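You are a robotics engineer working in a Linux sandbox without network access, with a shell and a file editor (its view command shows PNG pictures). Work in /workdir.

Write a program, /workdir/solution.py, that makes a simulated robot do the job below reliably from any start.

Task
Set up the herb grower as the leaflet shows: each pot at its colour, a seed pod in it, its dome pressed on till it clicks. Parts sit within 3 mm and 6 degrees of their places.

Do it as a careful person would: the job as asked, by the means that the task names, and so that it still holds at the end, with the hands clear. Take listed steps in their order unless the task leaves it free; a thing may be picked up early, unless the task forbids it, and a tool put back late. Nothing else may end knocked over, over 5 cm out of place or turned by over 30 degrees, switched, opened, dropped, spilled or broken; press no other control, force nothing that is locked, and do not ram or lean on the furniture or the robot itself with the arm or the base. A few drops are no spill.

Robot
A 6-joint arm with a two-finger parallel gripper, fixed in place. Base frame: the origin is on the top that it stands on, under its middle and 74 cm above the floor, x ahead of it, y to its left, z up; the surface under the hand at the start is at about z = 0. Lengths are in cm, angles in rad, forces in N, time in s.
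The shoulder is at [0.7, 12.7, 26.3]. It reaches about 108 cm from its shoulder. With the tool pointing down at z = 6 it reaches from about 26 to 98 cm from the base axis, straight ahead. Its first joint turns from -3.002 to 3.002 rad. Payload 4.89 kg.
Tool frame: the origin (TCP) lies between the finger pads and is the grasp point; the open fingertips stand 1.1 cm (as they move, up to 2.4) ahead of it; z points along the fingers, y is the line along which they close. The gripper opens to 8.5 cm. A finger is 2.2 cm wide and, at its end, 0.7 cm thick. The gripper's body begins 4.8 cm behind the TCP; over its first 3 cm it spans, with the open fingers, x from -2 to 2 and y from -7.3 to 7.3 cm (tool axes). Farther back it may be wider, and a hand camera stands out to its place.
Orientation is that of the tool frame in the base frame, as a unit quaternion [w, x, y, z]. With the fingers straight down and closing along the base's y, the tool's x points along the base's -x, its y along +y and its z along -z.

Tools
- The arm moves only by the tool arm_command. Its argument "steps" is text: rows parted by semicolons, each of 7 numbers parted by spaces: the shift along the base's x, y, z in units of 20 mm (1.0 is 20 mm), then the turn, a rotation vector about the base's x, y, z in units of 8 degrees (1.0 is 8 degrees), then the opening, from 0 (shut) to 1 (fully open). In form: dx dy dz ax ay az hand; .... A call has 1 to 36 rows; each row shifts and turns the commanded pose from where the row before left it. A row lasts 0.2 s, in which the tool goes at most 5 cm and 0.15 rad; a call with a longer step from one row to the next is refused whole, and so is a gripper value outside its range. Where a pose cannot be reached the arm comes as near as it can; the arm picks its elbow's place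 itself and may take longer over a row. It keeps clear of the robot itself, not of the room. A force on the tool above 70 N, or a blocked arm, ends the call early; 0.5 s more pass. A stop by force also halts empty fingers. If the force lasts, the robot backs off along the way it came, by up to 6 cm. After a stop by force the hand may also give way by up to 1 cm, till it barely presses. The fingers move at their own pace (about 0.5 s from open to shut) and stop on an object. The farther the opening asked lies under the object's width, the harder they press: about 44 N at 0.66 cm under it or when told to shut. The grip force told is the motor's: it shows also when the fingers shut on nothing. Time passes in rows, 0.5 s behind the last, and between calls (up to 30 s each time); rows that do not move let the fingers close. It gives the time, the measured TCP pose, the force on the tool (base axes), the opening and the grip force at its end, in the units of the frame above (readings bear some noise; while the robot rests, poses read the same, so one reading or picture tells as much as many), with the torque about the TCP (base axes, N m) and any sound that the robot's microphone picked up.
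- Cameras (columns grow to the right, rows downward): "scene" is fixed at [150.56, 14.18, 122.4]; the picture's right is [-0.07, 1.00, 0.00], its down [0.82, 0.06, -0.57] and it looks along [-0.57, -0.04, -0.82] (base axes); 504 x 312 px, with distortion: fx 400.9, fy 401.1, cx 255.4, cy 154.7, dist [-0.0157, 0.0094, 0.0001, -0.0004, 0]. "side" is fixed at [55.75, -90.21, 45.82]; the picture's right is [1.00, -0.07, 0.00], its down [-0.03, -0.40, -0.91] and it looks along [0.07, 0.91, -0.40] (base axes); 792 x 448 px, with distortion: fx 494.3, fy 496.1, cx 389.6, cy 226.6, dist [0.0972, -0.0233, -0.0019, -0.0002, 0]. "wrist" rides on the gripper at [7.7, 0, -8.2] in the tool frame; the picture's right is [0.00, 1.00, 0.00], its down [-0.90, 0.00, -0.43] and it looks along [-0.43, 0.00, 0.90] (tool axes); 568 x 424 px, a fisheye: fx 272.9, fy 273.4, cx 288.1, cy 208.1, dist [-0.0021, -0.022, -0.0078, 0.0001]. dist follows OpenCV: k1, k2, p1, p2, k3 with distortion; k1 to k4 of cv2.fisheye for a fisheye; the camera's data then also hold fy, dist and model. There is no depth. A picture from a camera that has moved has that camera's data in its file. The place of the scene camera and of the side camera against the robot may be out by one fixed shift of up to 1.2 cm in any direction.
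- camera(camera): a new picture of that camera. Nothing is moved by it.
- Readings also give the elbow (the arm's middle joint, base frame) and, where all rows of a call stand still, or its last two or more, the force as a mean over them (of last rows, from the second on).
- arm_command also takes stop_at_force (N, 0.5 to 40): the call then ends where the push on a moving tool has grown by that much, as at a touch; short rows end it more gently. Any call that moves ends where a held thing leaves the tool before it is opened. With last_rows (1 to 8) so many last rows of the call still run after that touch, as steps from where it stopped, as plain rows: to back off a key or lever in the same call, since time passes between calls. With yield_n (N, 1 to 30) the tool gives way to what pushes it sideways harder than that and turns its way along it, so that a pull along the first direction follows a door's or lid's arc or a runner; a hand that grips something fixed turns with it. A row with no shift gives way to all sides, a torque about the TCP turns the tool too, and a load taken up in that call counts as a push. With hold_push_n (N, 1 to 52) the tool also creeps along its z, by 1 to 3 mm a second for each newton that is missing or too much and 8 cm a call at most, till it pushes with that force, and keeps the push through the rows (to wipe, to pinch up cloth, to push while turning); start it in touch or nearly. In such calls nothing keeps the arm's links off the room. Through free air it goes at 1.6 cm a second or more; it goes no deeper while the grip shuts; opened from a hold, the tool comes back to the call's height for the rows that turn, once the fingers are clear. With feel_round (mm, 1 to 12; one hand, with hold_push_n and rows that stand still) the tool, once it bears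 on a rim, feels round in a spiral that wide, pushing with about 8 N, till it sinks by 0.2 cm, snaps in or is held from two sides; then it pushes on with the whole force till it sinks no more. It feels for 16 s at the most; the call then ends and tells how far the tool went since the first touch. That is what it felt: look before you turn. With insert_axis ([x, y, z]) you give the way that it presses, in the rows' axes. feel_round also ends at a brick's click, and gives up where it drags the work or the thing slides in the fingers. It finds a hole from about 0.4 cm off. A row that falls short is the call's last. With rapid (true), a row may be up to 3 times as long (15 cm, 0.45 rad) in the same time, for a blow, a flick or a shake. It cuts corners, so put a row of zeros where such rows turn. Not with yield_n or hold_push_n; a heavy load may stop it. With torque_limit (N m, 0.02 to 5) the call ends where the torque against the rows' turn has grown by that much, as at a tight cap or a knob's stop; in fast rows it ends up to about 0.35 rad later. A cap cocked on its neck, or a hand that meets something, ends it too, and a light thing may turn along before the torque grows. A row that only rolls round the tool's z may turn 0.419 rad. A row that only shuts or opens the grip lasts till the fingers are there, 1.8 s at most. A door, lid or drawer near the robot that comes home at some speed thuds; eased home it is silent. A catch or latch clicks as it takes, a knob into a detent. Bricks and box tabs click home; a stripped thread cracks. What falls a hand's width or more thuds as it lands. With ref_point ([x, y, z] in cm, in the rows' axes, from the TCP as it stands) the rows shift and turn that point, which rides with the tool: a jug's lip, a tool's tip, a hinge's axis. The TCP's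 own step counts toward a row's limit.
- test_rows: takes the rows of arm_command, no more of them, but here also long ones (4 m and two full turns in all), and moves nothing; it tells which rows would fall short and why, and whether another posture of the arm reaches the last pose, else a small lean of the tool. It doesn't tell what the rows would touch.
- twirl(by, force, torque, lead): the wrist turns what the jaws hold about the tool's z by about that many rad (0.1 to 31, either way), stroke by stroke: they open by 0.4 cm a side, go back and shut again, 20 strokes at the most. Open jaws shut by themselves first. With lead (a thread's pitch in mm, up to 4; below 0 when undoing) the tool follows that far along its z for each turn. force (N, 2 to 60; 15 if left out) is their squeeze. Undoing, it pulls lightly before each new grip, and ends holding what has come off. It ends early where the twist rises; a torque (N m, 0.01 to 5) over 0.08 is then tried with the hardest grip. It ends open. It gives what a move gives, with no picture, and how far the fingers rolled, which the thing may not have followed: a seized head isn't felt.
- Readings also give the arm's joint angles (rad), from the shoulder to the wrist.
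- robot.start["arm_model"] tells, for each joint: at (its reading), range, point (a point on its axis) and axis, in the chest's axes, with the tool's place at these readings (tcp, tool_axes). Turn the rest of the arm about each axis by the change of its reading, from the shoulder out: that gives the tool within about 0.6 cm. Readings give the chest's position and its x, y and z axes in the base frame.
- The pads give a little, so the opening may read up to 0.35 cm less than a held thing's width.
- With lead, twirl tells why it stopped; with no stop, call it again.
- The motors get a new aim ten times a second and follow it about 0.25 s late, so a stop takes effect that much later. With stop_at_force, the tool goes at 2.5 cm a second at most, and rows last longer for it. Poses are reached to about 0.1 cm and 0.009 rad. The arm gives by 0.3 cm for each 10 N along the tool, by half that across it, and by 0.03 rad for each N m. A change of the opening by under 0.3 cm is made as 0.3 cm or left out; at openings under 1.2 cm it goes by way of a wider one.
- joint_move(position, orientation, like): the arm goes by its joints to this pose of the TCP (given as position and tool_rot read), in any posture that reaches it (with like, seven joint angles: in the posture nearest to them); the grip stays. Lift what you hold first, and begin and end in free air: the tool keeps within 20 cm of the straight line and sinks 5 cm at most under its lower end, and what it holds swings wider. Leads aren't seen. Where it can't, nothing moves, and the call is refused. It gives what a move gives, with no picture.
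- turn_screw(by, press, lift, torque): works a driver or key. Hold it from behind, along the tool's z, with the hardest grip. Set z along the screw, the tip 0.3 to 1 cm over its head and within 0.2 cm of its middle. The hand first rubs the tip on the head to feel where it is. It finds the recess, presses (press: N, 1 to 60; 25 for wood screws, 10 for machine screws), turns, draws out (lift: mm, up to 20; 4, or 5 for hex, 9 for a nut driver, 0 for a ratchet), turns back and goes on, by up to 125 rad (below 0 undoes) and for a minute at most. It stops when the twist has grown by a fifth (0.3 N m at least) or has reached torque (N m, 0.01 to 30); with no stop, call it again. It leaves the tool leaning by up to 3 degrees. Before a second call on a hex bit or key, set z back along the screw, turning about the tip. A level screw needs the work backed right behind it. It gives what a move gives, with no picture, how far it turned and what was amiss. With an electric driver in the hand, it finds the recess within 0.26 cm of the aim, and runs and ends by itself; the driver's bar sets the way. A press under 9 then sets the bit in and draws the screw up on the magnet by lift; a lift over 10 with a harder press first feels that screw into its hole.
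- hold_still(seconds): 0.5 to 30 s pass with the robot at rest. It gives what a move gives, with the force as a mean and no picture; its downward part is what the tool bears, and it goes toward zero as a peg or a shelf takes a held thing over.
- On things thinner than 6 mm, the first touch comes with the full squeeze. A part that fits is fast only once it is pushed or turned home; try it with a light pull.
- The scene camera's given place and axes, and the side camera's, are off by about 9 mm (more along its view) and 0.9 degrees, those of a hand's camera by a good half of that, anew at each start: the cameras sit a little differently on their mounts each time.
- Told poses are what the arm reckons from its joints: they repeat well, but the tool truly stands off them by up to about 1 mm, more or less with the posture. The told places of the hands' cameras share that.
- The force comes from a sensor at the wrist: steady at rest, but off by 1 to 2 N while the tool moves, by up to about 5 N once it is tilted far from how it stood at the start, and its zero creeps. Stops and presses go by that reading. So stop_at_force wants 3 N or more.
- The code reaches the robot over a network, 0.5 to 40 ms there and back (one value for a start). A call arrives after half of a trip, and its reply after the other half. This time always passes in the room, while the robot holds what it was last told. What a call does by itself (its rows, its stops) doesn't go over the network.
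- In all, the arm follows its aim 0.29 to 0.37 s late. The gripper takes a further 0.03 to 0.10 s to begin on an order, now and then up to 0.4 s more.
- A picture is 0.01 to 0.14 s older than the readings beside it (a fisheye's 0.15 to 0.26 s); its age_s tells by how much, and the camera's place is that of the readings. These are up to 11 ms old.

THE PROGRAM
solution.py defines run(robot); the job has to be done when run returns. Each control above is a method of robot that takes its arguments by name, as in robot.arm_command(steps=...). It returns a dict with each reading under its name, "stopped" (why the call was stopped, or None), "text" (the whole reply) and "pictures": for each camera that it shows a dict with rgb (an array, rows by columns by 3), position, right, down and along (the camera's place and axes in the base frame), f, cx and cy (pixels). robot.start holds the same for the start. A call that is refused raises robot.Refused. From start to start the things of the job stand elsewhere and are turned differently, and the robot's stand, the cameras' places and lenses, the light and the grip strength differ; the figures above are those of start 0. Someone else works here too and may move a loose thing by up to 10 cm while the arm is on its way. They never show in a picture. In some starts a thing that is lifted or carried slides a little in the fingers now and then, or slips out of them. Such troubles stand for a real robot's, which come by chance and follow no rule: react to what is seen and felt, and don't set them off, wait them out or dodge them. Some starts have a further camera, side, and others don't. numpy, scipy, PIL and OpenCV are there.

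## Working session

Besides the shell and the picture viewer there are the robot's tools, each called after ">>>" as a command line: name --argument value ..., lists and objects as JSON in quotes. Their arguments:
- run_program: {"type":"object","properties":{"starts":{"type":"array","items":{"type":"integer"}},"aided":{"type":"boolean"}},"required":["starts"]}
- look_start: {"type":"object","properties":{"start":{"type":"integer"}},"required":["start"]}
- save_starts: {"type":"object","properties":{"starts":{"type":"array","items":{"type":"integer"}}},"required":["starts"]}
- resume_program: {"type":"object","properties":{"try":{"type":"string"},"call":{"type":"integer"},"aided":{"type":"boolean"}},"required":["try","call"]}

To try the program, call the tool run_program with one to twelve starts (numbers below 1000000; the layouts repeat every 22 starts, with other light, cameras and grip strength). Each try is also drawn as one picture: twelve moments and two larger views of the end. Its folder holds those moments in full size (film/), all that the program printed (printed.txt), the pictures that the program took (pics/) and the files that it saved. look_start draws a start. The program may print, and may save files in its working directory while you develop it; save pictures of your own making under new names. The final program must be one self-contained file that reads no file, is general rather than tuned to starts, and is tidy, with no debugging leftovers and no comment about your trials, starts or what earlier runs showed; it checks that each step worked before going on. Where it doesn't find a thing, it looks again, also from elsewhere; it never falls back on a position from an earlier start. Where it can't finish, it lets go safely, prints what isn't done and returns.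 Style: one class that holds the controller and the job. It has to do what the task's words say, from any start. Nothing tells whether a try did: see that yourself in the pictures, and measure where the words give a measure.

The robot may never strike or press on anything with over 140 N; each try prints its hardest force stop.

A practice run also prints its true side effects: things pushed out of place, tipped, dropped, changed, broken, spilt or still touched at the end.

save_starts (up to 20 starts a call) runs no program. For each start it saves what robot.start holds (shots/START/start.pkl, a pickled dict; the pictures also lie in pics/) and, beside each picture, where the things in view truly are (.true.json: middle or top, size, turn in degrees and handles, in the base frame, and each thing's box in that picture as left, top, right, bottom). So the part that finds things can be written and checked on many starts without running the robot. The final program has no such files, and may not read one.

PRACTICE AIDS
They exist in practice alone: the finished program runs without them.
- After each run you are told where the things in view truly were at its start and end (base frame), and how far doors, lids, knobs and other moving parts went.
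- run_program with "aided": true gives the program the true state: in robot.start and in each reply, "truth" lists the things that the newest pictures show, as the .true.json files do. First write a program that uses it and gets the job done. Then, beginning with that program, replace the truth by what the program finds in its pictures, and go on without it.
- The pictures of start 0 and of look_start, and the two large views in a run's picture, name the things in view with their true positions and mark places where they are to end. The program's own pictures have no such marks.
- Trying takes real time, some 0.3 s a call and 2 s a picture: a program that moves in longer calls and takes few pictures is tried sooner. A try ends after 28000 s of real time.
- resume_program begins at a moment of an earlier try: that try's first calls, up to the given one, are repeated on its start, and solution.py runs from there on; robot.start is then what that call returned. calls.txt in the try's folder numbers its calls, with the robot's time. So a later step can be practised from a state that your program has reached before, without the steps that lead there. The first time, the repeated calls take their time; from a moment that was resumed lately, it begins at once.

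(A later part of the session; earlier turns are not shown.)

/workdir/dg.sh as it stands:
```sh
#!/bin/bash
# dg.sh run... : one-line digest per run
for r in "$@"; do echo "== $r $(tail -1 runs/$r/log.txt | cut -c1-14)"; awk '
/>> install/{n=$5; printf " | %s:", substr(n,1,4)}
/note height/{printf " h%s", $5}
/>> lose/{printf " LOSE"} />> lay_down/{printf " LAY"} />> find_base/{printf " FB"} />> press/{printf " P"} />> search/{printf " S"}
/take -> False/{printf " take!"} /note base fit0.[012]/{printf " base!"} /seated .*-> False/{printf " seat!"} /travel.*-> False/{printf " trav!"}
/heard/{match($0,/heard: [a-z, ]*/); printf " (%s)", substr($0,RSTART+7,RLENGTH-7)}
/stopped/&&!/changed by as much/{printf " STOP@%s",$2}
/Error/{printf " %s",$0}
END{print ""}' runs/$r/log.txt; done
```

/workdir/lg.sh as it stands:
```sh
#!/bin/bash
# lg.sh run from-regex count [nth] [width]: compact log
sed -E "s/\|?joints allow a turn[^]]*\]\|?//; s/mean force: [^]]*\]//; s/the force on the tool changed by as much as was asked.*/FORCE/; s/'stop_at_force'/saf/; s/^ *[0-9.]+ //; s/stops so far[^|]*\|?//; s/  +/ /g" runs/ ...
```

>>> run_program --starts '[365,368,400,401,402,403,404,405,406,407,408,410]' --aided true

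```text
start 365: the program ran to its end; ended at 1037 s after 547 calls; force stops 0; side effects: none; picture: runs/023_start365/film.png
truly, at the start (base frame, cm): herb grower base middle [48.7, 0.9, 3.5], turned 45.0 degrees; bamboo deck middle [80.7, 16.1, 2.0], turned 119.0 degrees; water gauge middle [91.5, 37.4, 5.4], turned -151.0 degrees; green net pot middle [41.0, -22.6, 3.4], turned -135.0 degrees; peat seed pod middle [35.0, -28.6, 3.5], turned -135.0 degrees; purple net pot middle [54.9, -23.5, 2.6], turned -53.0 degrees; peat seed pod middle [48.4, -46.9, 2.7], turned -29.0 degrees; yellow net pot middle [35.4, -17.0, 3.4], turned -135.0 degrees; peat seed pod middle [24.8, -16.4, 1.4], turned -131.0 degrees; red net pot middle [47.9, -34.7, 3.4], turned -123.0 degrees; peat seed pod middle [38.5, -33.5, 3.5], turned 90.0 degrees; lamp post middle [100.4, 21.1, 2.4], turned 29.0 degrees; grow lamp middle [90.8, 21.6, 3.4], turned -61.0 degrees; seedling dome middle [29.0, -34.6, 2.5], turned -135.0 degrees; seedling dome middle [31.6, -50.0, 1.7], turned 149.0 degrees; seedling dome middle [23.9, -28.3, 2.5], turned -56.0 degrees
truly, at the end (base frame, cm): herb grower base middle [48.7, 0.9, 3.5], turned 45.0 degrees; bamboo deck middle [49.7, -0.2, 6.6], turned 45.0 degrees; water gauge middle [58.9, 7.8, 6.6], turned -166.0 degrees; green net pot middle [41.7, -7.0, 6.0], turned -120.0 degrees; peat seed pod middle [50.3, 1.3, 6.5], turned -75.0 degrees; purple net pot middle [46.0, -2.8, 6.0], turned -23.0 degrees; peat seed pod middle [45.9, -2.9, 6.5], turned 20.0 degrees; yellow net pot middle [50.3, 1.4, 6.0], turned -105.0 degrees; peat seed pod middle [54.5, 5.6, 6.5], turned -92.0 degrees; red net pot middle [54.5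, 5.7, 6.0], turned -76.0 degrees; peat seed pod middle [41.5, -7.0, 6.5], turned 135.0 degrees; lamp post middle [45.5, 3.9, 13.5], turned 45.0 degrees; grow lamp middle [47.9, 1.6, 22.2], turned 45.0 degrees; seedling dome middle [50.3, 1.4, 9.0], turned -1.0 degrees; seedling dome middle [41.7, -7.0, 9.0], turned -166.0 degrees; seedling dome middle [54.5, 5.7, 9.0], turned -56.0 degrees
The herb grower is set up.

start 368: the program ran to its end; ended at 1176 s after 639 calls; force stops 0; side effects: none; picture: runs/023_start368/film.png
truly, at the start (base frame, cm): herb grower base middle [48.9, 3.2, 3.5], turned -30.0 degrees; bamboo deck middle [74.6, 11.2, 2.0], turned 129.0 degrees; water gauge middle [81.4, 34.1, 5.4], turned -141.0 degrees; green net pot middle [40.5, -21.7, 3.4], turned -133.0 degrees; peat seed pod middle [34.2, -30.0, 3.5], turned -95.0 degrees; purple net pot middle [53.2, -29.6, 3.4], turned -144.0 degrees; peat seed pod middle [48.9, -46.8, 2.7], turned 159.0 degrees; yellow net pot middle [35.5, -12.1, 3.4], turned 8.0 degrees; peat seed pod middle [25.9, -19.9, 3.5], turned 27.0 degrees; red net pot middle [47.1, -25.8, 3.4], turned 135.0 degrees; peat seed pod middle [41.0, -36.9, 3.5], turned 145.0 degrees; lamp post middle [93.1, 19.7, 2.4], turned 39.0 degrees; grow lamp middle [83.6, 18.5, 3.4], turned -51.0 degrees; seedling dome middle [28.7, -34.0, 2.5], turned -133.0 degrees; seedling dome middle [39.2, -49.4, 2.5], turned -178.0 degrees; seedling dome middle [22.9, -28.5, 2.5], turned -133.0 degrees
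truly, at the end (base frame, cm): herb grower base middle [48.9, 3.2, 3.5], turned -30.0 degrees; bamboo deck middle [48.0, 1.9, 6.6], turned -30.0 degrees; water gauge middle [58.3, -4.9, 6.6], turned -172.0 degrees; green net pot middle [39.4, 7.9, 6.0], turned -85.0 degrees; peat seed pod middle [49.8, 1.8, 6.5], turned -27.0 degrees; purple net pot middle [44.5, 4.8, 6.0], turned -171.0 degrees; peat seed pod middle [44.4, 4.7, 6.5], turned -161.0 degrees; yellow net pot middle [49.8, 1.9, 6.0], turned 51.0 degrees; peat seed pod middle [54.9, -1.2, 6.5], turned 59.0 degrees; red net pot middle [54.9, -1.1, 6.0], turned 151.0 degrees; peat seed pod middle [39.4, 7.8, 6.5], turned -148.0 degrees; lamp post middle [51.1, 7.0, 13.5], turned -30.0 degrees; grow lamp middle [49.4, 4.2, 22.2], turned -30.0 degrees; seedling dome middle [44.5, 4.8, 9.0], turned -28.0 degrees; seedling dome middle [39.4, 7.9, 9.0], turned -112.0 degrees; seedling dome middle [54.9, -1.1, 9.0], turned -74.0 degrees
The herb grower is set up.

start 400: the program ran to its end; ended at 1017 s after 549 calls; force stops 0; side effects: none; picture: runs/023_start400/film.png
truly, at the start (base frame, cm): herb grower base middle [52.8, 5.8, 3.5], turned -64.0 degrees; bamboo deck middle [87.8, 18.7, 2.0], turned 137.0 degrees; water gauge middle [91.4, 42.3, 5.4], turned -133.0 degrees; green net pot middle [49.5, -15.4, 3.4], turned 106.0 degrees; peat seed pod middle [43.8, -19.4, 3.5], turned -36.0 degrees; purple net pot middle [64.6, -18.8, 2.6], turned 8.0 degrees; peat seed pod middle [55.1, -37.3, 3.5], turned -64.0 degrees; yellow net pot middle [42.4, -9.9, 3.4], turned -135.0 degrees; peat seed pod middle [34.5, -16.5, 3.5], turned -177.0 degrees; red net pot middle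 [57.1, -24.2, 3.4], turned 31.0 degrees; peat seed pod middle [50.5, -29.0, 3.5], turned 37.0 degrees; lamp post middle [104.9, 29.7, 2.4], turned 47.0 degrees; grow lamp middle [92.8, 29.9, 3.4], turned -41.0 degrees; seedling dome middle [36.1, -27.6, 2.5], turned -135.0 degrees; seedling dome middle [48.7, -44.8, 2.2], turned -26.0 degrees; seedling dome middle [30.4, -21.9, 2.5], turned -135.0 degrees
truly, at the end (base frame, cm): herb grower base middle [52.8, 5.8, 3.5], turned -64.0 degrees; bamboo deck middle [51.4, 5.1, 6.6], turned -64.0 degrees; water gauge middle [56.0, -6.2, 6.6], turned -167.0 degrees; green net pot middle [47.5, 14.9, 6.0], turned 140.0 degrees; peat seed pod middle [50.1, 9.6, 6.5], turned 10.0 degrees; purple net pot middle [50.2, 9.5, 6.0], turned 3.0 degrees; peat seed pod middle [47.5, 14.9, 6.5], turned -15.0 degrees; yellow net pot middle [52.8, 4.1, 6.0], turned -109.0 degrees; peat seed pod middle [55.4, -1.3, 6.5], turned -135.0 degrees; red net pot middle [55.4, -1.3, 6.0], turned 26.0 degrees; peat seed pod middle [52.8, 4.1, 6.5], turned 74.0 degrees; lamp post middle [56.8, 7.7, 13.5], turned 116.0 degrees; grow lamp middle [53.8, 6.3, 22.2], turned -64.0 degrees; seedling dome middle [52.8, 4.1, 9.0], turned -124.0 degrees; seedling dome middle [47.5, 14.9, 9.0], turned 26.0 degrees; seedling dome middle [55.4, -1.3, 9.0], turned -109.0 degrees
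The herb grower is set up.

start 401: the program ran to its end; ended at 1160 s after 607 calls; force stops 0; side effects: none; picture: runs/023_start401/film.png
truly, at the start (base frame, cm): herb grower base middle [53.3, 4.8, 3.5], turned 41.0 degrees; bamboo deck middle [84.5, 13.6, 2.0], turned 150.0 degrees; water gauge middle [82.6, 37.4, 5.4], turned -120.0 degrees; green net pot middle [44.6, -19.1, 3.4], turned -135.0 degrees; peat seed pod middle [35.4, -24.5, 3.5], turned -37.0 degrees; purple net pot middle [56.5, -18.3, 2.6], turned 139.0 degrees; peat seed pod middle [51.9, -33.1, 3.5], turned -134.0 degrees; yellow net pot middle [40.1, -10.4, 3.4], turned 156.0 degrees; peat seed pod middle [24.9, -9.9, 2.7], turned -159.0 degrees; red net pot middle [50.2, -24.7, 3.4], turned -135.0 degrees; peat seed pod middle [44.2, -30.8, 3.5], turned -135.0 degrees; lamp post middle [98.6, 28.2, 2.4], turned 60.0 degrees; grow lamp middle [90.2, 23.6, 3.4], turned -30.0 degrees; seedling dome middle [31.3, -32.3, 2.5], turned 69.0 degrees; seedling dome middle [49.9, -44.8, 2.2], turned 62.0 degrees; seedling dome middle [26.0, -26.2, 2.5], turned -64.0 degrees
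truly, at the end (base frame, cm): herb grower base middle [53.3, 4.8, 3.5], turned 41.0 degrees; bamboo deck middle [54.4, 3.6, 6.6], turned 41.0 degrees; water gauge middle [64.1, 11.1, 6.6], turned -139.0 degrees; green net pot middle [46.0, -2.6, 6.0], turned -109.0 degrees; peat seed pod middle [55.0, 5.1, 6.5], turned 16.0 degrees; purple net pot middle [50.5, 1.3, 6.0], turned 152.0 degrees; peat seed pod middle [45.9, -2.7, 6.5], turned -94.0 degrees; yellow net pot middle [55.1, 5.2, 6.0], turned 151.0 degrees; peat seed pod middle [59.6, 9.1, 6.5], turned -137.0 degrees; red net pot middle [59.5, 9.2, 6.0], turned -94.0 degrees; peat seed pod middle [50.6, 1.3, 6.5], turned -97.0 degrees; lamp post middle [50.4, 8.0, 13.5], turned 41.0 degrees; grow lamp middle [52.6, 5.6, 22.2], turned 41.0 degrees; seedling dome middle [55.1, 5.2, 9.0], turned -159.0 degrees; seedling dome middle [50.5, 1.3, 9.0], turned 89.0 degrees; seedling dome middle [59.5, 9.2, 9.0], turned -53.0 degrees
The herb grower is set up.

start 402: the program ran to its end; ended at 1021 s after 546 calls; force stops 0; side effects: none; picture: runs/023_start402/film.png
truly, at the start (base frame, cm): herb grower base middle [58.0, 8.3, 3.5], turned 43.0 degrees; bamboo deck middle [81.9, 19.7, 2.0], turned 133.0 degrees; water gauge middle [87.1, 43.0, 5.4], turned -137.0 degrees; green net pot middle [48.1, -15.6, 3.4], turned -135.0 degrees; peat seed pod middle [42.1, -21.6, 3.5], turned -135.0 degrees; purple net pot middle [62.2, -15.2, 2.6], turned 114.0 degrees; peat seed pod middle [56.5, -39.3, 2.7], turned -44.0 degrees; yellow net pot middle [42.0, -10.9, 3.4], turned -34.0 degrees; peat seed pod middle [36.4, -15.9, 3.5], turned -135.0 degrees; red net pot middle [55.9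, -22.6, 3.4], turned 134.0 degrees; peat seed pod middle [44.1, -27.3, 3.5], turned 145.0 degrees; lamp post middle [99.7, 29.5, 2.4], turned 43.0 degrees; grow lamp middle [90.3, 27.6, 3.4], turned -47.0 degrees; seedling dome middle [36.1, -27.6, 2.5], turned -135.0 degrees; seedling dome middle [48.9, -36.2, 2.5], turned 59.0 degrees; seedling dome middle [31.3, -19.2, 2.5], turned -42.0 degrees
truly, at the end (base frame, cm): herb grower base middle [58.0, 8.3, 3.5], turned 43.0 degrees; bamboo deck middle [59.0, 7.3, 6.6], turned 43.0 degrees; water gauge middle [68.4, 15.1, 6.6], turned -168.0 degrees; green net pot middle [50.9, 0.7, 6.0], turned -121.0 degrees; peat seed pod middle [50.9, 0.7, 6.5], turned -105.0 degrees; purple net pot middle [55.2, 4.8, 6.0], turned 112.0 degrees; peat seed pod middle [59.5, 8.8, 6.5], turned 14.0 degrees; yellow net pot middle [59.5, 8.9, 6.0], turned -78.0 degrees; peat seed pod middle [63.9, 13.0, 6.5], turned -91.0 degrees; red net pot middle [63.9, 13.1, 6.0], turned 163.0 degrees; peat seed pod middle [55.2, 4.8, 6.5], turned -174.0 degrees; lamp post middle [55.0, 11.5, 13.5], turned 43.0 degrees; grow lamp middle [57.2, 9.1, 22.2], turned 43.0 degrees; seedling dome middle [59.5, 8.9, 9.0], turned -16.0 degrees; seedling dome middle [55.2, 4.8, 9.0], turned 118.0 degrees; seedling dome middle [63.9, 13.1, 9.0], turned 31.0 degrees
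The herb grower is set up.

start 403: the program ran to its end; ended at 1117 s after 591 calls; force stops 0; side effects: none; picture: runs/023_start403/film.png
truly, at the start (base frame, cm): herb grower base middle [55.5, 9.0, 3.5], turned 51.0 degrees; bamboo deck middle [87.1, 22.1, 2.0], turned 129.0 degrees; water gauge middle [93.7, 45.0, 5.4], turned -141.0 degrees; green net pot middle [48.1, -15.6, 3.4], turned -135.0 degrees; peat seed pod middle [40.2, -21.4, 3.5], turned 169.0 degrees; purple net pot middle [63.0, -28.2, 3.4], turned -29.0 degrees; peat seed pod middle [60.0, -36.6, 2.7], turned 41.0 degrees; yellow net pot middle [42.3, -5.5, 3.4], turned 41.0 degrees; peat seed pod middle [38.5, -12.2, 3.5], turned -173.0 degrees; red net pot middle [53.7, -21.2, 3.4], turned -135.0 degrees; peat seed pod middle [48.7, -24.0, 3.5], turned 45.0 degrees; lamp post middle [105.5, 30.7, 2.4], turned 39.0 degrees; grow lamp middle [96.0, 29.4, 3.4], turned -51.0 degrees; seedling dome middle [36.1, -27.6, 2.5], turned -135.0 degrees; seedling dome middle [42.1, -51.1, 1.7], turned 128.0 degrees; seedling dome middle [30.4, -21.9, 2.5], turned -135.0 degrees
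truly, at the end (base frame, cm): herb grower base middle [55.5, 9.0, 3.5], turned 51.0 degrees; bamboo deck middle [56.6, 8.1, 6.6], turned 51.0 degrees; water gauge middle [64.8, 17.1, 6.6], turned -163.0 degrees; green net pot middle [49.4, 0.4, 6.0], turned -129.0 degrees; peat seed pod middle [49.4, 0.3, 6.5], turned -160.0 degrees; purple net pot middle [53.2, 5.1, 6.0], turned -9.0 degrees; peat seed pod middle [53.1, 5.1, 6.5], turned 99.0 degrees; yellow net pot middle [57.0, 9.8, 6.0], turned -1.0 degrees; peat seed pod middle [60.6, 14.3, 6.5], turned -130.0 degrees; red net pot middle [60.6, 14.5, 6.0], turned -113.0 degrees; peat seed pod middle [57.1, 9.9, 6.5], turned 97.0 degrees; lamp post middle [52.1, 11.8, 13.5], turned 51.0 degrees; grow lamp middle [54.6, 9.8, 22.2], turned 51.0 degrees; seedling dome middle [53.2, 5.1, 9.0], turned -99.0 degrees; seedling dome middle [57.0, 9.8, 9.0], turned 135.0 degrees; seedling dome middle [60.6, 14.5, 9.0], turned -48.0 degrees
The herb grower is set up.

start 404: the program ran to its end; ended at 1055 s after 550 calls; force stops 0; side effects: none; picture: runs/023_start404/film.png
truly, at the start (base frame, cm): herb grower base middle [49.7, 2.5, 3.5], turned -51.0 degrees; bamboo deck middle [83.3, 13.4, 2.0], turned 140.0 degrees; water gauge middle [85.6, 37.1, 5.4], turned -130.0 degrees; green net pot middle [42.6, -20.3, 3.4], turned 76.0 degrees; peat seed pod middle [38.5, -25.1, 3.5], turned -135.0 degrees; purple net pot middle [59.3, -28.1, 3.4], turned -25.0 degrees; peat seed pod middle [52.3, -39.2, 3.5], turned -111.0 degrees; yellow net pot middle [38.9, -13.4, 3.4], turned -135.0 degrees; peat seed pod middle [20.2, -14.1, 2.7], turned -58.0 degrees; red net pot middle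 [51.7, -22.7, 3.4], turned 22.0 degrees; peat seed pod middle [47.7, -29.8, 3.5], turned -46.0 degrees; lamp post middle [99.8, 25.2, 2.4], turned 50.0 degrees; grow lamp middle [90.7, 22.2, 3.4], turned -40.0 degrees; seedling dome middle [32.5, -31.1, 2.5], turned -135.0 degrees; seedling dome middle [44.6, -43.7, 2.5], turned -78.0 degrees; seedling dome middle [26.8, -22.4, 2.5], turned -145.0 degrees
truly, at the end (base frame, cm): herb grower base middle [49.7, 2.5, 3.5], turned -51.0 degrees; bamboo deck middle [48.6, 1.5, 6.6], turned -51.0 degrees; water gauge middle [55.7, -8.4, 6.6], turned 141.0 degrees; green net pot middle [42.6, 10.2, 6.0], turned 145.0 degrees; peat seed pod middle [46.3, 5.5, 6.5], turned -114.0 degrees; purple net pot middle [46.3, 5.5, 6.0], turned -15.0 degrees; peat seed pod middle [42.5, 10.1, 6.5], turned -77.0 degrees; yellow net pot middle [50.0, 0.9, 6.0], turned -141.0 degrees; peat seed pod middle [53.8, -3.7, 6.5], turned -29.0 degrees; red net pot middle [53.9, -3.8, 6.0], turned 45.0 degrees; peat seed pod middle [50.0, 0.9, 6.5], turned -5.0 degrees; lamp post middle [53.1, 5.3, 13.5], turned 39.0 degrees; grow lamp middle [50.6, 3.2, 22.2], turned -51.0 degrees; seedling dome middle [46.3, 5.5, 9.0], turned -96.0 degrees; seedling dome middle [42.6, 10.2, 9.0], turned -23.0 degrees; seedling dome middle [53.9, -3.8, 9.0], turned -136.0 degrees
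The herb grower is set up.

start 405: the program ran to its end; ended at 1028 s after 560 calls; force stops 0; side effects: none; picture: runs/023_start405/film.png
truly, at the start (base frame, cm): herb grower base middle [51.7, 12.3, 3.5], turned -122.0 degrees; bamboo deck middle [88.0, 17.5, 2.0], turned 138.0 degrees; water gauge middle [91.3, 41.1, 5.4], turned -132.0 degrees; green net pot middle [48.1, -15.5, 3.4], turned -135.0 degrees; peat seed pod middle [41.5, -23.3, 3.5], turned 153.0 degrees; purple net pot middle [61.7, -27.2, 3.4], turned 171.0 degrees; peat seed pod middle [53.4, -32.9, 3.5], turned -135.0 degrees; yellow net pot middle [38.9, -13.4, 3.4], turned 170.0 degrees; peat seed pod middle [25.6, -1.0, 2.7], turned -175.0 degrees; red net pot middle [53.7, -21.2, 3.4], turned -135.0 degrees; peat seed pod middle [47.7, -27.2, 3.5], turned -135.0 degrees; lamp post middle [105.0, 28.7, 2.4], turned 48.0 degrees; grow lamp middle [95.8, 26.0, 3.4], turned -42.0 degrees; seedling dome middle [36.1, -27.6, 2.5], turned -135.0 degrees; seedling dome middle [32.4, -37.3, 1.7], turned 55.0 degrees; seedling dome middle [31.9, -18.6, 2.5], turned -15.0 degrees
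truly, at the end (base frame, cm): herb grower base middle [51.7, 12.3, 3.5], turned -122.0 degrees; bamboo deck middle [68.0, 14.8, 5.1], turned -165.0 degrees; water gauge middle [91.3, 41.1, 5.4], turned -132.0 degrees; green net pot middle [48.1, -15.5, 3.4], turned -135.0 degrees; peat seed pod middle [41.5, -23.3, 3.5], turned 153.0 degrees; purple net pot middle [61.7, -27.2, 3.4], turned 171.0 degrees; peat seed pod middle [53.4, -32.9, 3.5], turned -135.0 degrees; yellow net pot middle [38.9, -13.4, 3.4], turned 170.0 degrees; peat seed pod middle [25.6, -1.0, 2.7], turned -175.0 degrees; red net pot middle [53.7, -21.2, 3.4], turned -135.0 degrees; peat seed pod middle [47.7, -27.2, 3.5], turned -135.0 degrees; lamp post middle [105.0, 28.7, 2.4], turned 48.0 degrees; grow lamp middle [95.8, 26.0, 3.4], turned -42.0 degrees; seedling dome middle [36.1, -27.6, 2.5], turned -135.0 degrees; seedling dome middle [32.4, -37.3, 1.7], turned 55.0 degrees; seedling dome middle [31.9, -18.6, 2.5], turned -15.0 degrees
FAILED deck no deck was found
Stopped: no deck was found. Not fitted: deck, lamp, post, green pot, purple pot, yellow pot, red pot, pod, pod, pod, pod, dome, dome, dome, dome, gauge.

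start 406: the program ran to its end; ended at 1058 s after 566 calls; force stops 0; side effects: none; picture: runs/023_start406/film.png
truly, at the start (base frame, cm): herb grower base middle [52.3, 5.7, 3.5], turned 45.0 degrees; bamboo deck middle [86.8, 15.2, 2.0], turned 140.0 degrees; water gauge middle [89.3, 39.0, 5.4], turned -130.0 degrees; green net pot middle [45.7, -18.8, 3.4], turned 142.0 degrees; peat seed pod middle [36.9, -27.9, 3.5], turned 92.0 degrees; purple net pot middle [61.0, -22.2, 2.6], turned -96.0 degrees; peat seed pod middle [50.1, -38.3, 3.5], turned -176.0 degrees; yellow net pot middle [38.8, -14.1, 3.4], turned -140.0 degrees; peat seed pod middle [32.3, -16.0, 3.5], turned -1.0 degrees; red net pot middle [52.3, -29.7, 3.4], turned 40.0 degrees; peat seed pod middle [44.8, -30.1, 3.5], turned 32.0 degrees; lamp post middle [103.4, 27.0, 2.4], turned 50.0 degrees; grow lamp middle [94.3, 24.0, 3.4], turned -40.0 degrees; seedling dome middle [31.0, -31.2, 2.5], turned -140.0 degrees; seedling dome middle [47.7, -45.7, 2.2], turned 34.0 degrees; seedling dome middle [25.8, -25.1, 2.5], turned -140.0 degrees
truly, at the end (base frame, cm): herb grower base middle [52.3, 5.7, 3.5], turned 45.0 degrees; bamboo deck middle [53.3, 4.6, 6.6], turned 45.0 degrees; water gauge middle [62.4, 12.7, 6.6], turned -161.0 degrees; green net pot middle [45.4, -2.3, 6.0], turned 156.0 degrees; peat seed pod middle [49.5, 2.0, 6.5], turned 146.0 degrees; purple net pot middle [49.6, 2.0, 6.0], turned -66.0 degrees; peat seed pod middle [45.5, -2.3, 6.5], turned -144.0 degrees; yellow net pot middle [53.8, 6.3, 6.0], turned -108.0 degrees; peat seed pod middle [58.0, 10.6, 6.5], turned 67.0 degrees; red net pot middle [57.9, 10.4, 6.0], turned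 113.0 degrees; peat seed pod middle [53.6, 6.2, 6.5], turned 89.0 degrees; lamp post middle [49.2, 8.8, 13.5], turned 45.0 degrees; grow lamp middle [51.5, 6.4, 22.2], turned 45.0 degrees; seedling dome middle [49.6, 2.0, 9.0], turned -65.0 degrees; seedling dome middle [45.4, -2.3, 9.0], turned 49.0 degrees; seedling dome middle [57.9, 10.4, 9.0], turned -80.0 degrees
The herb grower is set up.

start 407: the program ran to its end; ended at 1064 s after 556 calls; force stops 0; side effects: none; picture: runs/023_start407/film.png
truly, at the start (base frame, cm): herb grower base middle [48.8, 2.1, 3.5], turned 45.0 degrees; bamboo deck middle [82.6, 10.0, 2.0], turned 140.0 degrees; water gauge middle [85.0, 33.7, 5.4], turned -130.0 degrees; green net pot middle [39.6, -22.2, 3.4], turned -132.0 degrees; peat seed pod middle [34.0, -28.6, 3.5], turned -132.0 degrees; purple net pot middle [56.0, -34.1, 3.4], turned 35.0 degrees; peat seed pod middle [48.7, -38.8, 3.5], turned 15.0 degrees; yellow net pot middle [37.0, -14.7, 3.4], turned 59.0 degrees; peat seed pod middle [25.8, -21.4, 3.5], turned -112.0 degrees; red net pot middle [45.6, -27.6, 3.4], turned -132.0 degrees; peat seed pod middle [42.3, -35.1, 3.5], turned 96.0 degrees; lamp post middle [99.2, 21.8, 2.4], turned 50.0 degrees; grow lamp middle [90.1, 18.8, 3.4], turned -40.0 degrees; seedling dome middle [28.3, -34.9, 2.5], turned -132.0 degrees; seedling dome middle [34.0, -57.4, 1.7], turned -133.0 degrees; seedling dome middle [22.3, -29.6, 2.5], turned -132.0 degrees
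truly, at the end (base frame, cm): herb grower base middle [48.8, 2.1, 3.5], turned 45.0 degrees; bamboo deck middle [49.8, 1.1, 6.6], turned 45.0 degrees; water gauge middle [59.0, 9.1, 6.6], turned -131.0 degrees; green net pot middle [41.8, -5.7, 6.0], turned -119.0 degrees; peat seed pod middle [41.8, -5.8, 6.5], turned -84.0 degrees; purple net pot middle [46.1, -1.4, 6.0], turned 66.0 degrees; peat seed pod middle [50.3, 2.7, 6.5], turned 75.0 degrees; yellow net pot middle [50.3, 2.8, 6.0], turned 59.0 degrees; peat seed pod middle [54.4, 6.9, 6.5], turned -62.0 degrees; red net pot middle [54.5, 7.0, 6.0], turned -86.0 degrees; peat seed pod middle [46.0, -1.5, 6.5], turned 160.0 degrees; lamp post middle [45.7, 5.2, 13.5], turned 45.0 degrees; grow lamp middle [48.0, 2.9, 22.2], turned 45.0 degrees; seedling dome middle [41.8, -5.7, 9.0], turned -132.0 degrees; seedling dome middle [50.3, 2.8, 9.0], turned -104.0 degrees; seedling dome middle [54.5, 7.0, 9.0], turned -56.0 degrees
The herb grower is set up.

start 408: the program ran to its end; ended at 1120 s after 591 calls; force stops 0; side effects: none; picture: runs/023_start408/film.png
truly, at the start (base frame, cm): herb grower base middle [49.0, -0.1, 3.5], turned 42.0 degrees; bamboo deck middle [79.6, 11.4, 2.0], turned 133.0 degrees; water gauge middle [84.8, 34.7, 5.4], turned -137.0 degrees; green net pot middle [40.3, -23.8, 3.4], turned 27.0 degrees; peat seed pod middle [36.3, -30.8, 3.5], turned 86.0 degrees; purple net pot middle [62.4, -23.5, 2.6], turned 95.0 degrees; peat seed pod middle [46.3, -40.0, 3.5], turned -135.0 degrees; yellow net pot middle [35.4, -17.0, 3.4], turned -135.0 degrees; peat seed pod middle [27.0, -21.5, 3.5], turned -175.0 degrees; red net pot middle [49.1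, -31.3, 3.4], turned -42.0 degrees; peat seed pod middle [40.7, -34.3, 3.5], turned -135.0 degrees; lamp post middle [97.4, 21.1, 2.4], turned 43.0 degrees; grow lamp middle [88.0, 19.2, 3.4], turned -47.0 degrees; seedling dome middle [29.0, -34.6, 2.5], turned -135.0 degrees; seedling dome middle [45.5, -50.3, 2.1], turned 85.0 degrees; seedling dome middle [23.3, -29.0, 2.5], turned -135.0 degrees
truly, at the end (base frame, cm): herb grower base middle [49.0, -0.1, 3.5], turned 42.0 degrees; bamboo deck middle [50.0, -1.2, 6.6], turned 43.0 degrees; water gauge middle [59.6, 6.6, 6.6], turned -139.0 degrees; green net pot middle [41.9, -7.7, 6.0], turned 7.0 degrees; peat seed pod middle [41.9, -7.6, 6.5], turned 151.0 degrees; purple net pot middle [46.3, -3.6, 6.0], turned 107.0 degrees; peat seed pod middle [46.4, -3.7, 6.5], turned -78.0 degrees; yellow net pot middle [50.7, 0.5, 6.0], turned -107.0 degrees; peat seed pod middle [55.0, 4.5, 6.5], turned -123.0 degrees; red net pot middle [55.1, 4.5, 6.0], turned 1.0 degrees; peat seed pod middle [50.7, 0.4, 6.5], turned -57.0 degrees; lamp post middle [46.1, 3.2, 13.5], turned 42.0 degrees; grow lamp middle [48.3, 0.8, 22.2], turned 42.0 degrees; seedling dome middle [41.9, -7.7, 9.0], turned -62.0 degrees; seedling dome middle [46.3, -3.6, 9.0], turned 113.0 degrees; seedling dome middle [55.1, 4.5, 9.0], turned -2.0 degrees
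The herb grower is set up.

start 410: the program ran to its end; ended at 964 s after 519 calls; force stops 0; side effects: none; picture: runs/023_start410/film.png
truly, at the start (base frame, cm): herb grower base middle [47.9, -1.9, 3.5], turned 40.0 degrees; bamboo deck middle [77.9, 9.3, 2.0], turned 130.0 degrees; water gauge middle [84.5, 32.2, 5.4], turned -140.0 degrees; green net pot middle [36.0, -27.2, 3.4], turned -133.0 degrees; peat seed pod middle [29.0, -30.6, 3.5], turned -155.0 degrees; purple net pot middle [49.5, -35.7, 3.4], turned -13.0 degrees; peat seed pod middle [45.4, -42.1, 3.5], turned 7.0 degrees; yellow net pot middle [32.0, -15.2, 3.4], turned -174.0 degrees; peat seed pod middle [22.1, -23.1, 3.5], turned 74.0 degrees; red net pot middle [42.2, -31.8, 3.4], turned -139.0 degrees; peat seed pod middle [34.5, -34.8, 3.5], turned 146.0 degrees; lamp post middle [96.2, 18.0, 2.4], turned 40.0 degrees; grow lamp middle [86.8, 16.6, 3.4], turned -50.0 degrees; seedling dome middle [24.2, -37.0, 2.5], turned -139.0 degrees; seedling dome middle [38.5, -48.9, 2.5], turned -107.0 degrees; seedling dome middle [16.3, -27.4, 2.5], turned 169.0 degrees
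truly, at the end (base frame, cm): herb grower base middle [47.9, -1.9, 3.5], turned 40.0 degrees; bamboo deck middle [48.8, -3.1, 6.6], turned 40.0 degrees; water gauge middle [58.7, 4.2, 6.6], turned -161.0 degrees; green net pot middle [40.4, -9.2, 6.0], turned -77.0 degrees; peat seed pod middle [49.5, -1.3, 6.5], turned -95.0 degrees; purple net pot middle [44.8, -5.3, 6.0], turned -3.0 degrees; peat seed pod middle [44.7, -5.4, 6.5], turned 42.0 degrees; yellow net pot middle [49.5, -1.4, 6.0], turned -151.0 degrees; peat seed pod middle [54.0, 2.4, 6.5], turned 115.0 degrees; red net pot middle [54.0, 2.4, 6.0], turned -83.0 degrees; peat seed pod middle [40.3, -9.1, 6.5], turned -169.0 degrees; lamp post middle [45.0, 1.4, 13.5], turned 40.0 degrees; grow lamp middle [47.2, -1.1, 22.2], turned 40.0 degrees; seedling dome middle [49.5, -1.4, 9.0], turned 7.0 degrees; seedling dome middle [40.4, -9.2, 9.0], turned -96.0 degrees; seedling dome middle [54.0, 2.4, 9.0], turned -136.0 degrees
The herb grower is set up.
```

```bash
cd /workdir && ./dg.sh $(ls runs | grep ^023_) | cut -c1-420; ./lg.sh 023_start405 '>> install' 90 1 190
```

```text
== 023_start365 1036.5 c547   
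 | deck: h0.04 | gaug: h-0.02 | gree: h0.34 | purp: h0.42 | yell: h0.38 | red: LOSE S take! h0.36 | pod: h1.27 | pod: h1.31 | pod: h1.30 | pod: LAY LOSE S h2.14 | dome: h0.10 P (snap) | dome: h0.11 P (snap) | dome: h0.09 P (snap) | dome: h0.11 P (snap) | post: LAY LOSE S take! h0.09 | lamp: h0.01
== 023_start368 1176.1 c639   
 | deck: base! FB h0.05 | gaug: h-0.02 | gree: h0.35 | purp: h0.42 | yell: h0.43 | red: h0.49 | pod: h1.31 | pod: h1.30 | pod: h1.34 | pod: h1.30 | dome: h0.12 P (snap) | dome: h0.11 P (snap) | dome: h1.06 h0.36 P (snap) | dome: h0.08 P (snap) | post: STOP@c437 take! LOSE S LAY LOSE S h0.01 | lamp: base! FB h1.44 h1.47 seat! h1.40 h1.22 seat! h-0.08
== 023_start400 1017.2 c549   
 | deck: base! FB h0.04 | gaug: h-0.03 | gree: h0.44 | purp: h0.48 | yell: h0.41 | red: h0.43 | pod: h1.29 | pod: h1.31 | pod: h1.31 | pod: h1.31 | dome: h-0.04 P (snap) | dome: h0.12 P (snap) | dome: h1.05 h0.37 P (snap) | dome: h0.16 P (snap) | post: LAY LOSE S h3.72 h0.08 | lamp: base! FB h0.08
== 023_start401 1160.0 c607   
 | deck: base! FB base! LAY LOSE S h0.01 | gaug: h-0.05 | gree: h0.37 | purp: h0.44 | yell: h0.31 | red: h0.53 | pod: h1.26 | pod: h1.34 | pod: h1.32 | pod: h1.32 | dome: h1.05 h0.36 P (snap) | dome: h0.14 P (snap) | dome: h0.11 P (snap) | dome: h0.10 P (snap) | post: LAY LOSE S base! FB h0.09 | lamp: base! FB h0.00
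== 023_start402 1021.2 c546   
 | deck: h0.06 | gaug: h-0.01 | gree: h0.40 | purp: h0.32 | yell: LOSE S take! h0.48 | red: h0.39 | pod: h1.23 | pod: h1.41 | pod: h1.40 | pod: h1.36 | dome: h0.11 P (snap) | dome: h0.13 P (snap) | dome: h0.09 P (snap) | dome: h0.10 P (snap) | post: LAY LOSE S h3.71 h0.03 | lamp: base! FB h0.05
== 023_start403 1117.0 c591   
 | deck: base! FB h0.06 | gaug: h-0.03 | gree: h0.43 | purp: h0.46 | yell: h0.38 | red: h0.41 | pod: h1.22 | pod: h1.28 | pod: h1.32 | pod: h1.36 | dome: LOSE S take! h0.13 P (snap) | dome: h0.09 P (snap) | dome: h0.15 P (snap) | dome: STOP@c427 trav! LOSE S h0.09 P (snap) | post: LAY LOSE S h0.01 | lamp: base! FB h0.05
== 023_start404 1055.0 c550   
 | deck: h0.06 | gaug: h-0.04 | gree: h0.33 | purp: h0.35 | yell: h0.44 | red: h0.44 | pod: h1.25 | pod: LOSE S take! h1.23 | pod: h1.16 | pod: h1.32 | dome: h0.13 P (snap) | dome: h0.13 P (snap) | dome: h0.10 P (snap) | dome: h0.10 P (snap) | post: LAY LOSE S h0.06 | lamp: base! FB h0.07
== 023_start405 1027.7 c560   
 | deck: STOP@c50 trav! LOSE S STOP@c138 trav! LOSE S trav! trav! trav! trav! trav! trav! trav! trav! trav! S trav! trav! trav! trav! trav! trav! trav! trav! trav! trav! trav! trav! trav! trav! trav! trav! trav! trav! trav! trav! trav! trav! trav! trav! trav! trav!
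== 023_start406 1057.9 c566   
 | deck: base! FB h0.06 | gaug: h-0.01 | gree: h0.37 | purp: h0.34 | yell: h0.43 | red: h0.46 | pod: h1.29 | pod: h1.32 | pod: h1.30 | pod: h1.36 | dome: h0.20 P (snap) | dome: h0.14 P (snap) | dome: STOP@c370 trav! LOSE S h0.10 P (snap) | dome: h0.02 P (snap) | post: LAY LOSE S h-0.01 | lamp: base! FB h0.04
== 023_start407 1064.0 c556   
 | deck: base! FB h0.02 | gaug: h-0.04 | gree: h0.38 | purp: h0.34 | yell: h0.39 | red: h0.37 | pod: h1.29 | pod: LOSE S take! h1.26 | pod: h1.33 | pod: h1.32 | dome: h0.10 P (snap) | dome: h0.13 P (snap) | dome: h0.12 P (snap) | dome: h0.12 P (snap) | post: LAY LOSE S h0.09 | lamp: base! FB h0.05
== 023_start408 1119.7 c591   
 | deck: base! FB h0.03 | gaug: h0.01 | gree: h0.34 | purp: h0.37 | yell: h0.41 | red: h0.41 | pod: h1.33 | pod: LOSE S take! h1.29 | pod: h1.29 | pod: h1.26 | dome: h0.06 P (snap) | dome: h0.16 P (snap) | dome: h0.11 P (snap) | dome: h0.09 P (snap) | post: LAY LOSE S STOP@c490 take! LOSE S h0.21 | lamp: base! FB h0.13
== 023_start410  963.8 c519   
 | deck: base! FB h0.06 | gaug: h0.01 | gree: h0.30 | purp: h0.43 | yell: h0.45 | red: h0.52 | pod: h1.35 | pod: h1.37 | pod: h1.30 | pod: h1.26 | dome: h1.10 h0.36 P (snap) | dome: h0.09 P (snap) | dome: h0.09 P (snap) | dome: h0.11 P (snap) | post: LAY LOSE S h0.02 | lamp: h0.06
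c40 >> install deck base<51.66 12.09 -0.00 tilt0.1 yaw-122.0> (0,-1.50,6.20)
c40 >> take plan(deck<87.96 17.22 1.58 tilt0.0 yaw137.5> c-2.06 lean0 <88.53 15.61 3.67 tilt180.0 yaw47.5>)
c41 . 14 [88.56 15.57 10.63] F [-0.50 -0.30 0.30] gap 5.32 0.00 
c43 track deck<88.00 17.26 1.61 tilt0.2 yaw137.6> (pic14) -> True TRUE[88.0, 17.5, 2.0] y138.0 t0 err[-0.00 -0.23 0.01]
c44 . 8 {saf: 5} [88.65 15.71 6.73] F [-0.10 0.00 0.10] gap 5.32 0.00 
c46 track deck<87.99 17.27 1.63 tilt0.1 yaw137.6> (pic14,pic15) -> True TRUE[88.0, 17.5, 2.0] y138.0 t0 err[-0.01 -0.23 0.03]
c47 . 11 {saf: 5} [88.54 15.61 3.64] F [0.20 -0.20 0.00] gap 5.32 0.00 
c48 . 2 [88.53 15.61 3.64] F [0.40 0.00 0.10] gap 2.56 36.10 
c49 . 4 [88.52 15.62 6.69] F [0.60 0.20 -1.00] gap 2.56 35.90 
c49 SHIFT [4.91 0.82 0.00] -0.34
c50 . 27 [74.69 14.98 11.71] F [0.10 -0.10 -0.40] gap 1.60 0.10 stopped in row 16: the held thing left the tool; the commanded pose is now the measured one
c50 travel <57.33 14.35 14.00 tilt180.0 yaw128.6> -> False 
c50 insert -> False 
c51 . 2 [74.69 14.97 11.72] F [0.00 -0.40 -0.50] gap 3.51 0.10 
c52 . 4 [74.64 14.99 17.75] F [0.20 0.20 -1.00] gap 3.51 0.20 
c52 >> lose deck<73.19 15.83 9.71 tilt0.0 yaw179.8>
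c52 >> search deck [73.19 15.83 10.11]
c53 . 16 [68.90 14.89 27.70] F [0.60 0.10 -0.40] gap 3.51 0.00 
c56 . 11 [72.51 11.41 27.81] F [0.10 0.10 -0.30] gap 3.51 0.10 
c59 . 20 [70.73 19.52 27.80] F [0.10 0.10 -0.20] gap 3.51 0.00 
c62 . 9 [81.88 -3.89 25.21] F [0.10 0.30 -0.20] gap 3.51 0.10 
c65 . 11 [86.10 -10.71 25.23] F [-0.10 0.90 -0.20] gap 3.51 0.00 
c68 . 20 [86.75 2.42 25.26] F [0.10 -0.10 -0.50] gap 3.51 0.10 
c70 note rough deck<88.86 -4.18 1.08 tilt24.3 yaw45.5> 0.28
c70 note close deck<89.02 -4.23 1.97 tilt13.2 yaw44.9> 0.07 (0.09,0.16,-0.77)
c71 . 12 [85.10 -0.24 24.74] F [0.60 0.50 -0.10] gap 3.51 0.10 
c74 . 11 [89.51 -6.95 24.77] F [0.40 0.00 0.10] gap 3.51 0.00 
c77 . 20 [89.63 6.20 24.75] F [0.40 -0.40 0.10] gap 3.51 0.00 
c79 note rough deck<92.09 -0.34 0.57 tilt11.8 yaw44.9> 0.28
c79 note close deck<91.79 -0.63 0.90 tilt11.5 yaw44.9> 0.08 (0.12,0.13,-0.05)
c80 . 11 [79.02 -5.63 24.13] F [0.40 0.30 0.00] gap 3.51 0.00 
c83 . 11 [82.92 -12.53 23.99] F [0.10 0.50 -0.10] gap 3.51 0.10 
c86 . 20 [84.16 0.52 24.02] F [0.40 0.00 -0.60] gap 3.51 0.20 
c88 note rough deck<86.09 -6.21 -0.13 tilt0.9 yaw46.8> 0.27
c88 note close deck<86.26 -6.21 -0.32 tilt0.7 yaw47.5> 0.07 (0.12,0.19,0.48)
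c88 spot deck (pic16,pic17,pic18) -> False 
c89 . 4 [84.16 0.51 36.20] F [0.40 0.30 -0.10] gap 8.53 0.10 
c90 . 15 [35.29 17.03 34.81] F [1.30 -0.10 0.00] gap 8.53 0.00 
c93 . 7 [38.76 -8.73 34.78] F [0.90 0.10 -0.60] gap 8.53 0.10 
c96 . 7 [22.92 -29.38 34.95] F [0.30 0.80 0.00] gap 8.53 0.10 
c99 . 6 [39.57 -42.81 35.03] F [0.00 0.50 -0.20] gap 8.53 0.10 
c102 . 7 [55.64 -22.05 35.12] F [0.50 -0.10 -0.10] gap 8.53 0.10 
c105 . 7 [60.28 3.92 35.16] F [0.40 -0.20 0.00] gap 8.53 0.10 
c108 . 7 [52.04 28.84 35.14] F [0.30 -0.20 -0.70] gap 8.53 0.10 
c111 . 8 [75.28 40.07 36.58] F [-0.10 0.30 -0.20] gap 8.53 0.10 
c114 . 8 [85.25 11.25 36.57] F [0.00 0.10 -0.60] gap 8.53 0.00 
c117 . 8 [83.60 -19.35 36.57] F [0.70 0.50 -0.60] gap 8.53 0.00 
c120 . 12 [69.06 13.41 28.22] F [0.20 -0.30 -0.10] gap 8.53 0.10 
c123 . 11 [74.66 8.02 28.21] F [0.10 0.20 -0.30] gap 8.53 0.10 
c126 . 20 [72.21 20.84 28.31] F [0.10 -0.40 -0.60] gap 8.53 0.00 
c128 note rough deck<75.87 14.99 4.06 tilt13.2 yaw169.9> 0.65
c128 note close deck<75.87 15.00 4.06 tilt13.3 yaw169.9> 0.66 (0.82,0.29,0.96)
c128 spot deck (pic28,pic29,pic30,pic31,..10) -> True 
c128 search -> None 
c128 lose -> None 
c128 >> take plan(deck<75.87 15.00 4.06 tilt13.3 yaw169.9> c-2.34 lean0 <77.57 13.71 5.70 tilt166.7 yaw78.9>)
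c129 . 9 [78.88 12.85 12.45] F [0.30 0.10 -0.20] gap 5.32 0.20 
c131 track deck<75.93 15.05 4.09 tilt13.3 yaw170.0> (pic41) -> True TRUE[76.0, 15.2, 4.4] y170.0 t13 err[0.01 -0.20 0.08]
c132 . 8 {saf: 5} [78.21 13.46 8.56] F [-0.20 0.60 0.30] gap 5.32 0.10 
c134 track deck<75.93 15.04 4.09 tilt13.3 yaw169.9> (pic41,pic42) -> True TRUE[76.0, 15.2, 4.4] y170.0 t13 err[0.01 -0.21 0.08]
c135 . 10 {saf: 5} [77.68 13.77 5.82] F [0.50 -0.10 0.00] gap 5.32 0.10 
c136 . 2 [77.68 13.77 5.82] F [0.30 0.10 -0.10] gap 2.56 40.70 
c137 . 4 [77.71 13.75 8.82] F [0.70 0.00 -1.60] gap 2.56 40.70 
c138 . 19 [66.22 14.42 12.35] F [0.10 0.20 -0.30] gap 1.92 0.10 stopped in row 13: the held thing left the tool; the commanded pose is now the measured one
c138 travel <57.28 14.42 14.18 tilt180.0 yaw128.6> -> False 
c138 insert -> False 
c139 . 2 [66.22 14.42 12.34] F [0.20 0.10 -0.30] gap 3.51 0.20 
c140 . 4 [66.72 14.20 18.25] F [0.00 -0.10 -1.30] gap 3.51 0.10 
c140 >> lose deck<64.38 14.71 10.32 tilt5.1 yaw-159.7>
c140 >> search deck [64.41 14.69 10.72]
c141 . 13 [60.08 13.66 27.81] F [0.20 -0.10 -0.70] gap 3.51 0.10 
c144 . 11 [63.80 10.34 27.76] F [0.00 -0.10 -0.30] gap 3.51 0.10 
c147 . 20 [61.93 18.39 27.75] F [0.50 -0.20 -0.30] gap 3.51 0.10 
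c150 . 9 [73.95 -2.64 24.98] F [0.30 -0.10 0.00] gap 3.51 0.10 
c153 . 11 [78.24 -9.34 24.91] F [-0.10 0.40 -0.40] gap 3.51 0.00 
c156 . 20 [78.83 3.82 24.90] F [0.50 -1.20 -0.70] gap 3.51 0.10 
c158 note rough deck<81.03 -2.84 0.74 tilt9.8 yaw-136.3> 0.31
c158 note close deck<81.32 -2.79 0.89 tilt8.8 yaw-136.1> 0.09 (0.12,0.18,0.21)
c159 . 11 [68.18 -4.80 23.98] F [0.10 0.20 -0.60] gap 3.51 0.10 
c162 . 11 [72.22 -11.75 23.97] F [-0.20 0.30 -0.40] gap 3.51 0.00 
c165 . 20 [73.31 1.31 23.95] F [-0.20 -0.10 -0.40] gap 3.51 0.10 
c167 note rough deck<75.30 -5.43 0.57 tilt178.5 yaw39.4> 0.32
c167 note close deck<75.76 -5.05 3.14 tilt154.3 yaw40.8> 0.14 (0.18,0.19,-0.46)
c167 spot deck (pic43,pic44,pic45) -> False 
c168 . 4 [73.29 1.31 36.19] F [-0.40 -0.20 -1.00] gap 8.48 0.00 
c169 . 14 [35.29 17.05 34.77] F [1.10 -0.20 -0.50] gap 8.48 0.10 
c172 . 7 [38.73 -8.74 34.86] F [0.50 0.50 -0.20] gap 8.48 0.10 
c175 . 7 [22.99 -29.35 34.84] F [0.40 0.30 -0.10] gap 8.48 0.00 
c178 . 6 [39.58 -42.79 35.08] F [-0.20 0.20 0.10] gap 8.48 0.00 
c181 . 7 [55.68 -22.03 35.14] F [0.30 -0.30 -0.40] gap 8.48 0.00 
```

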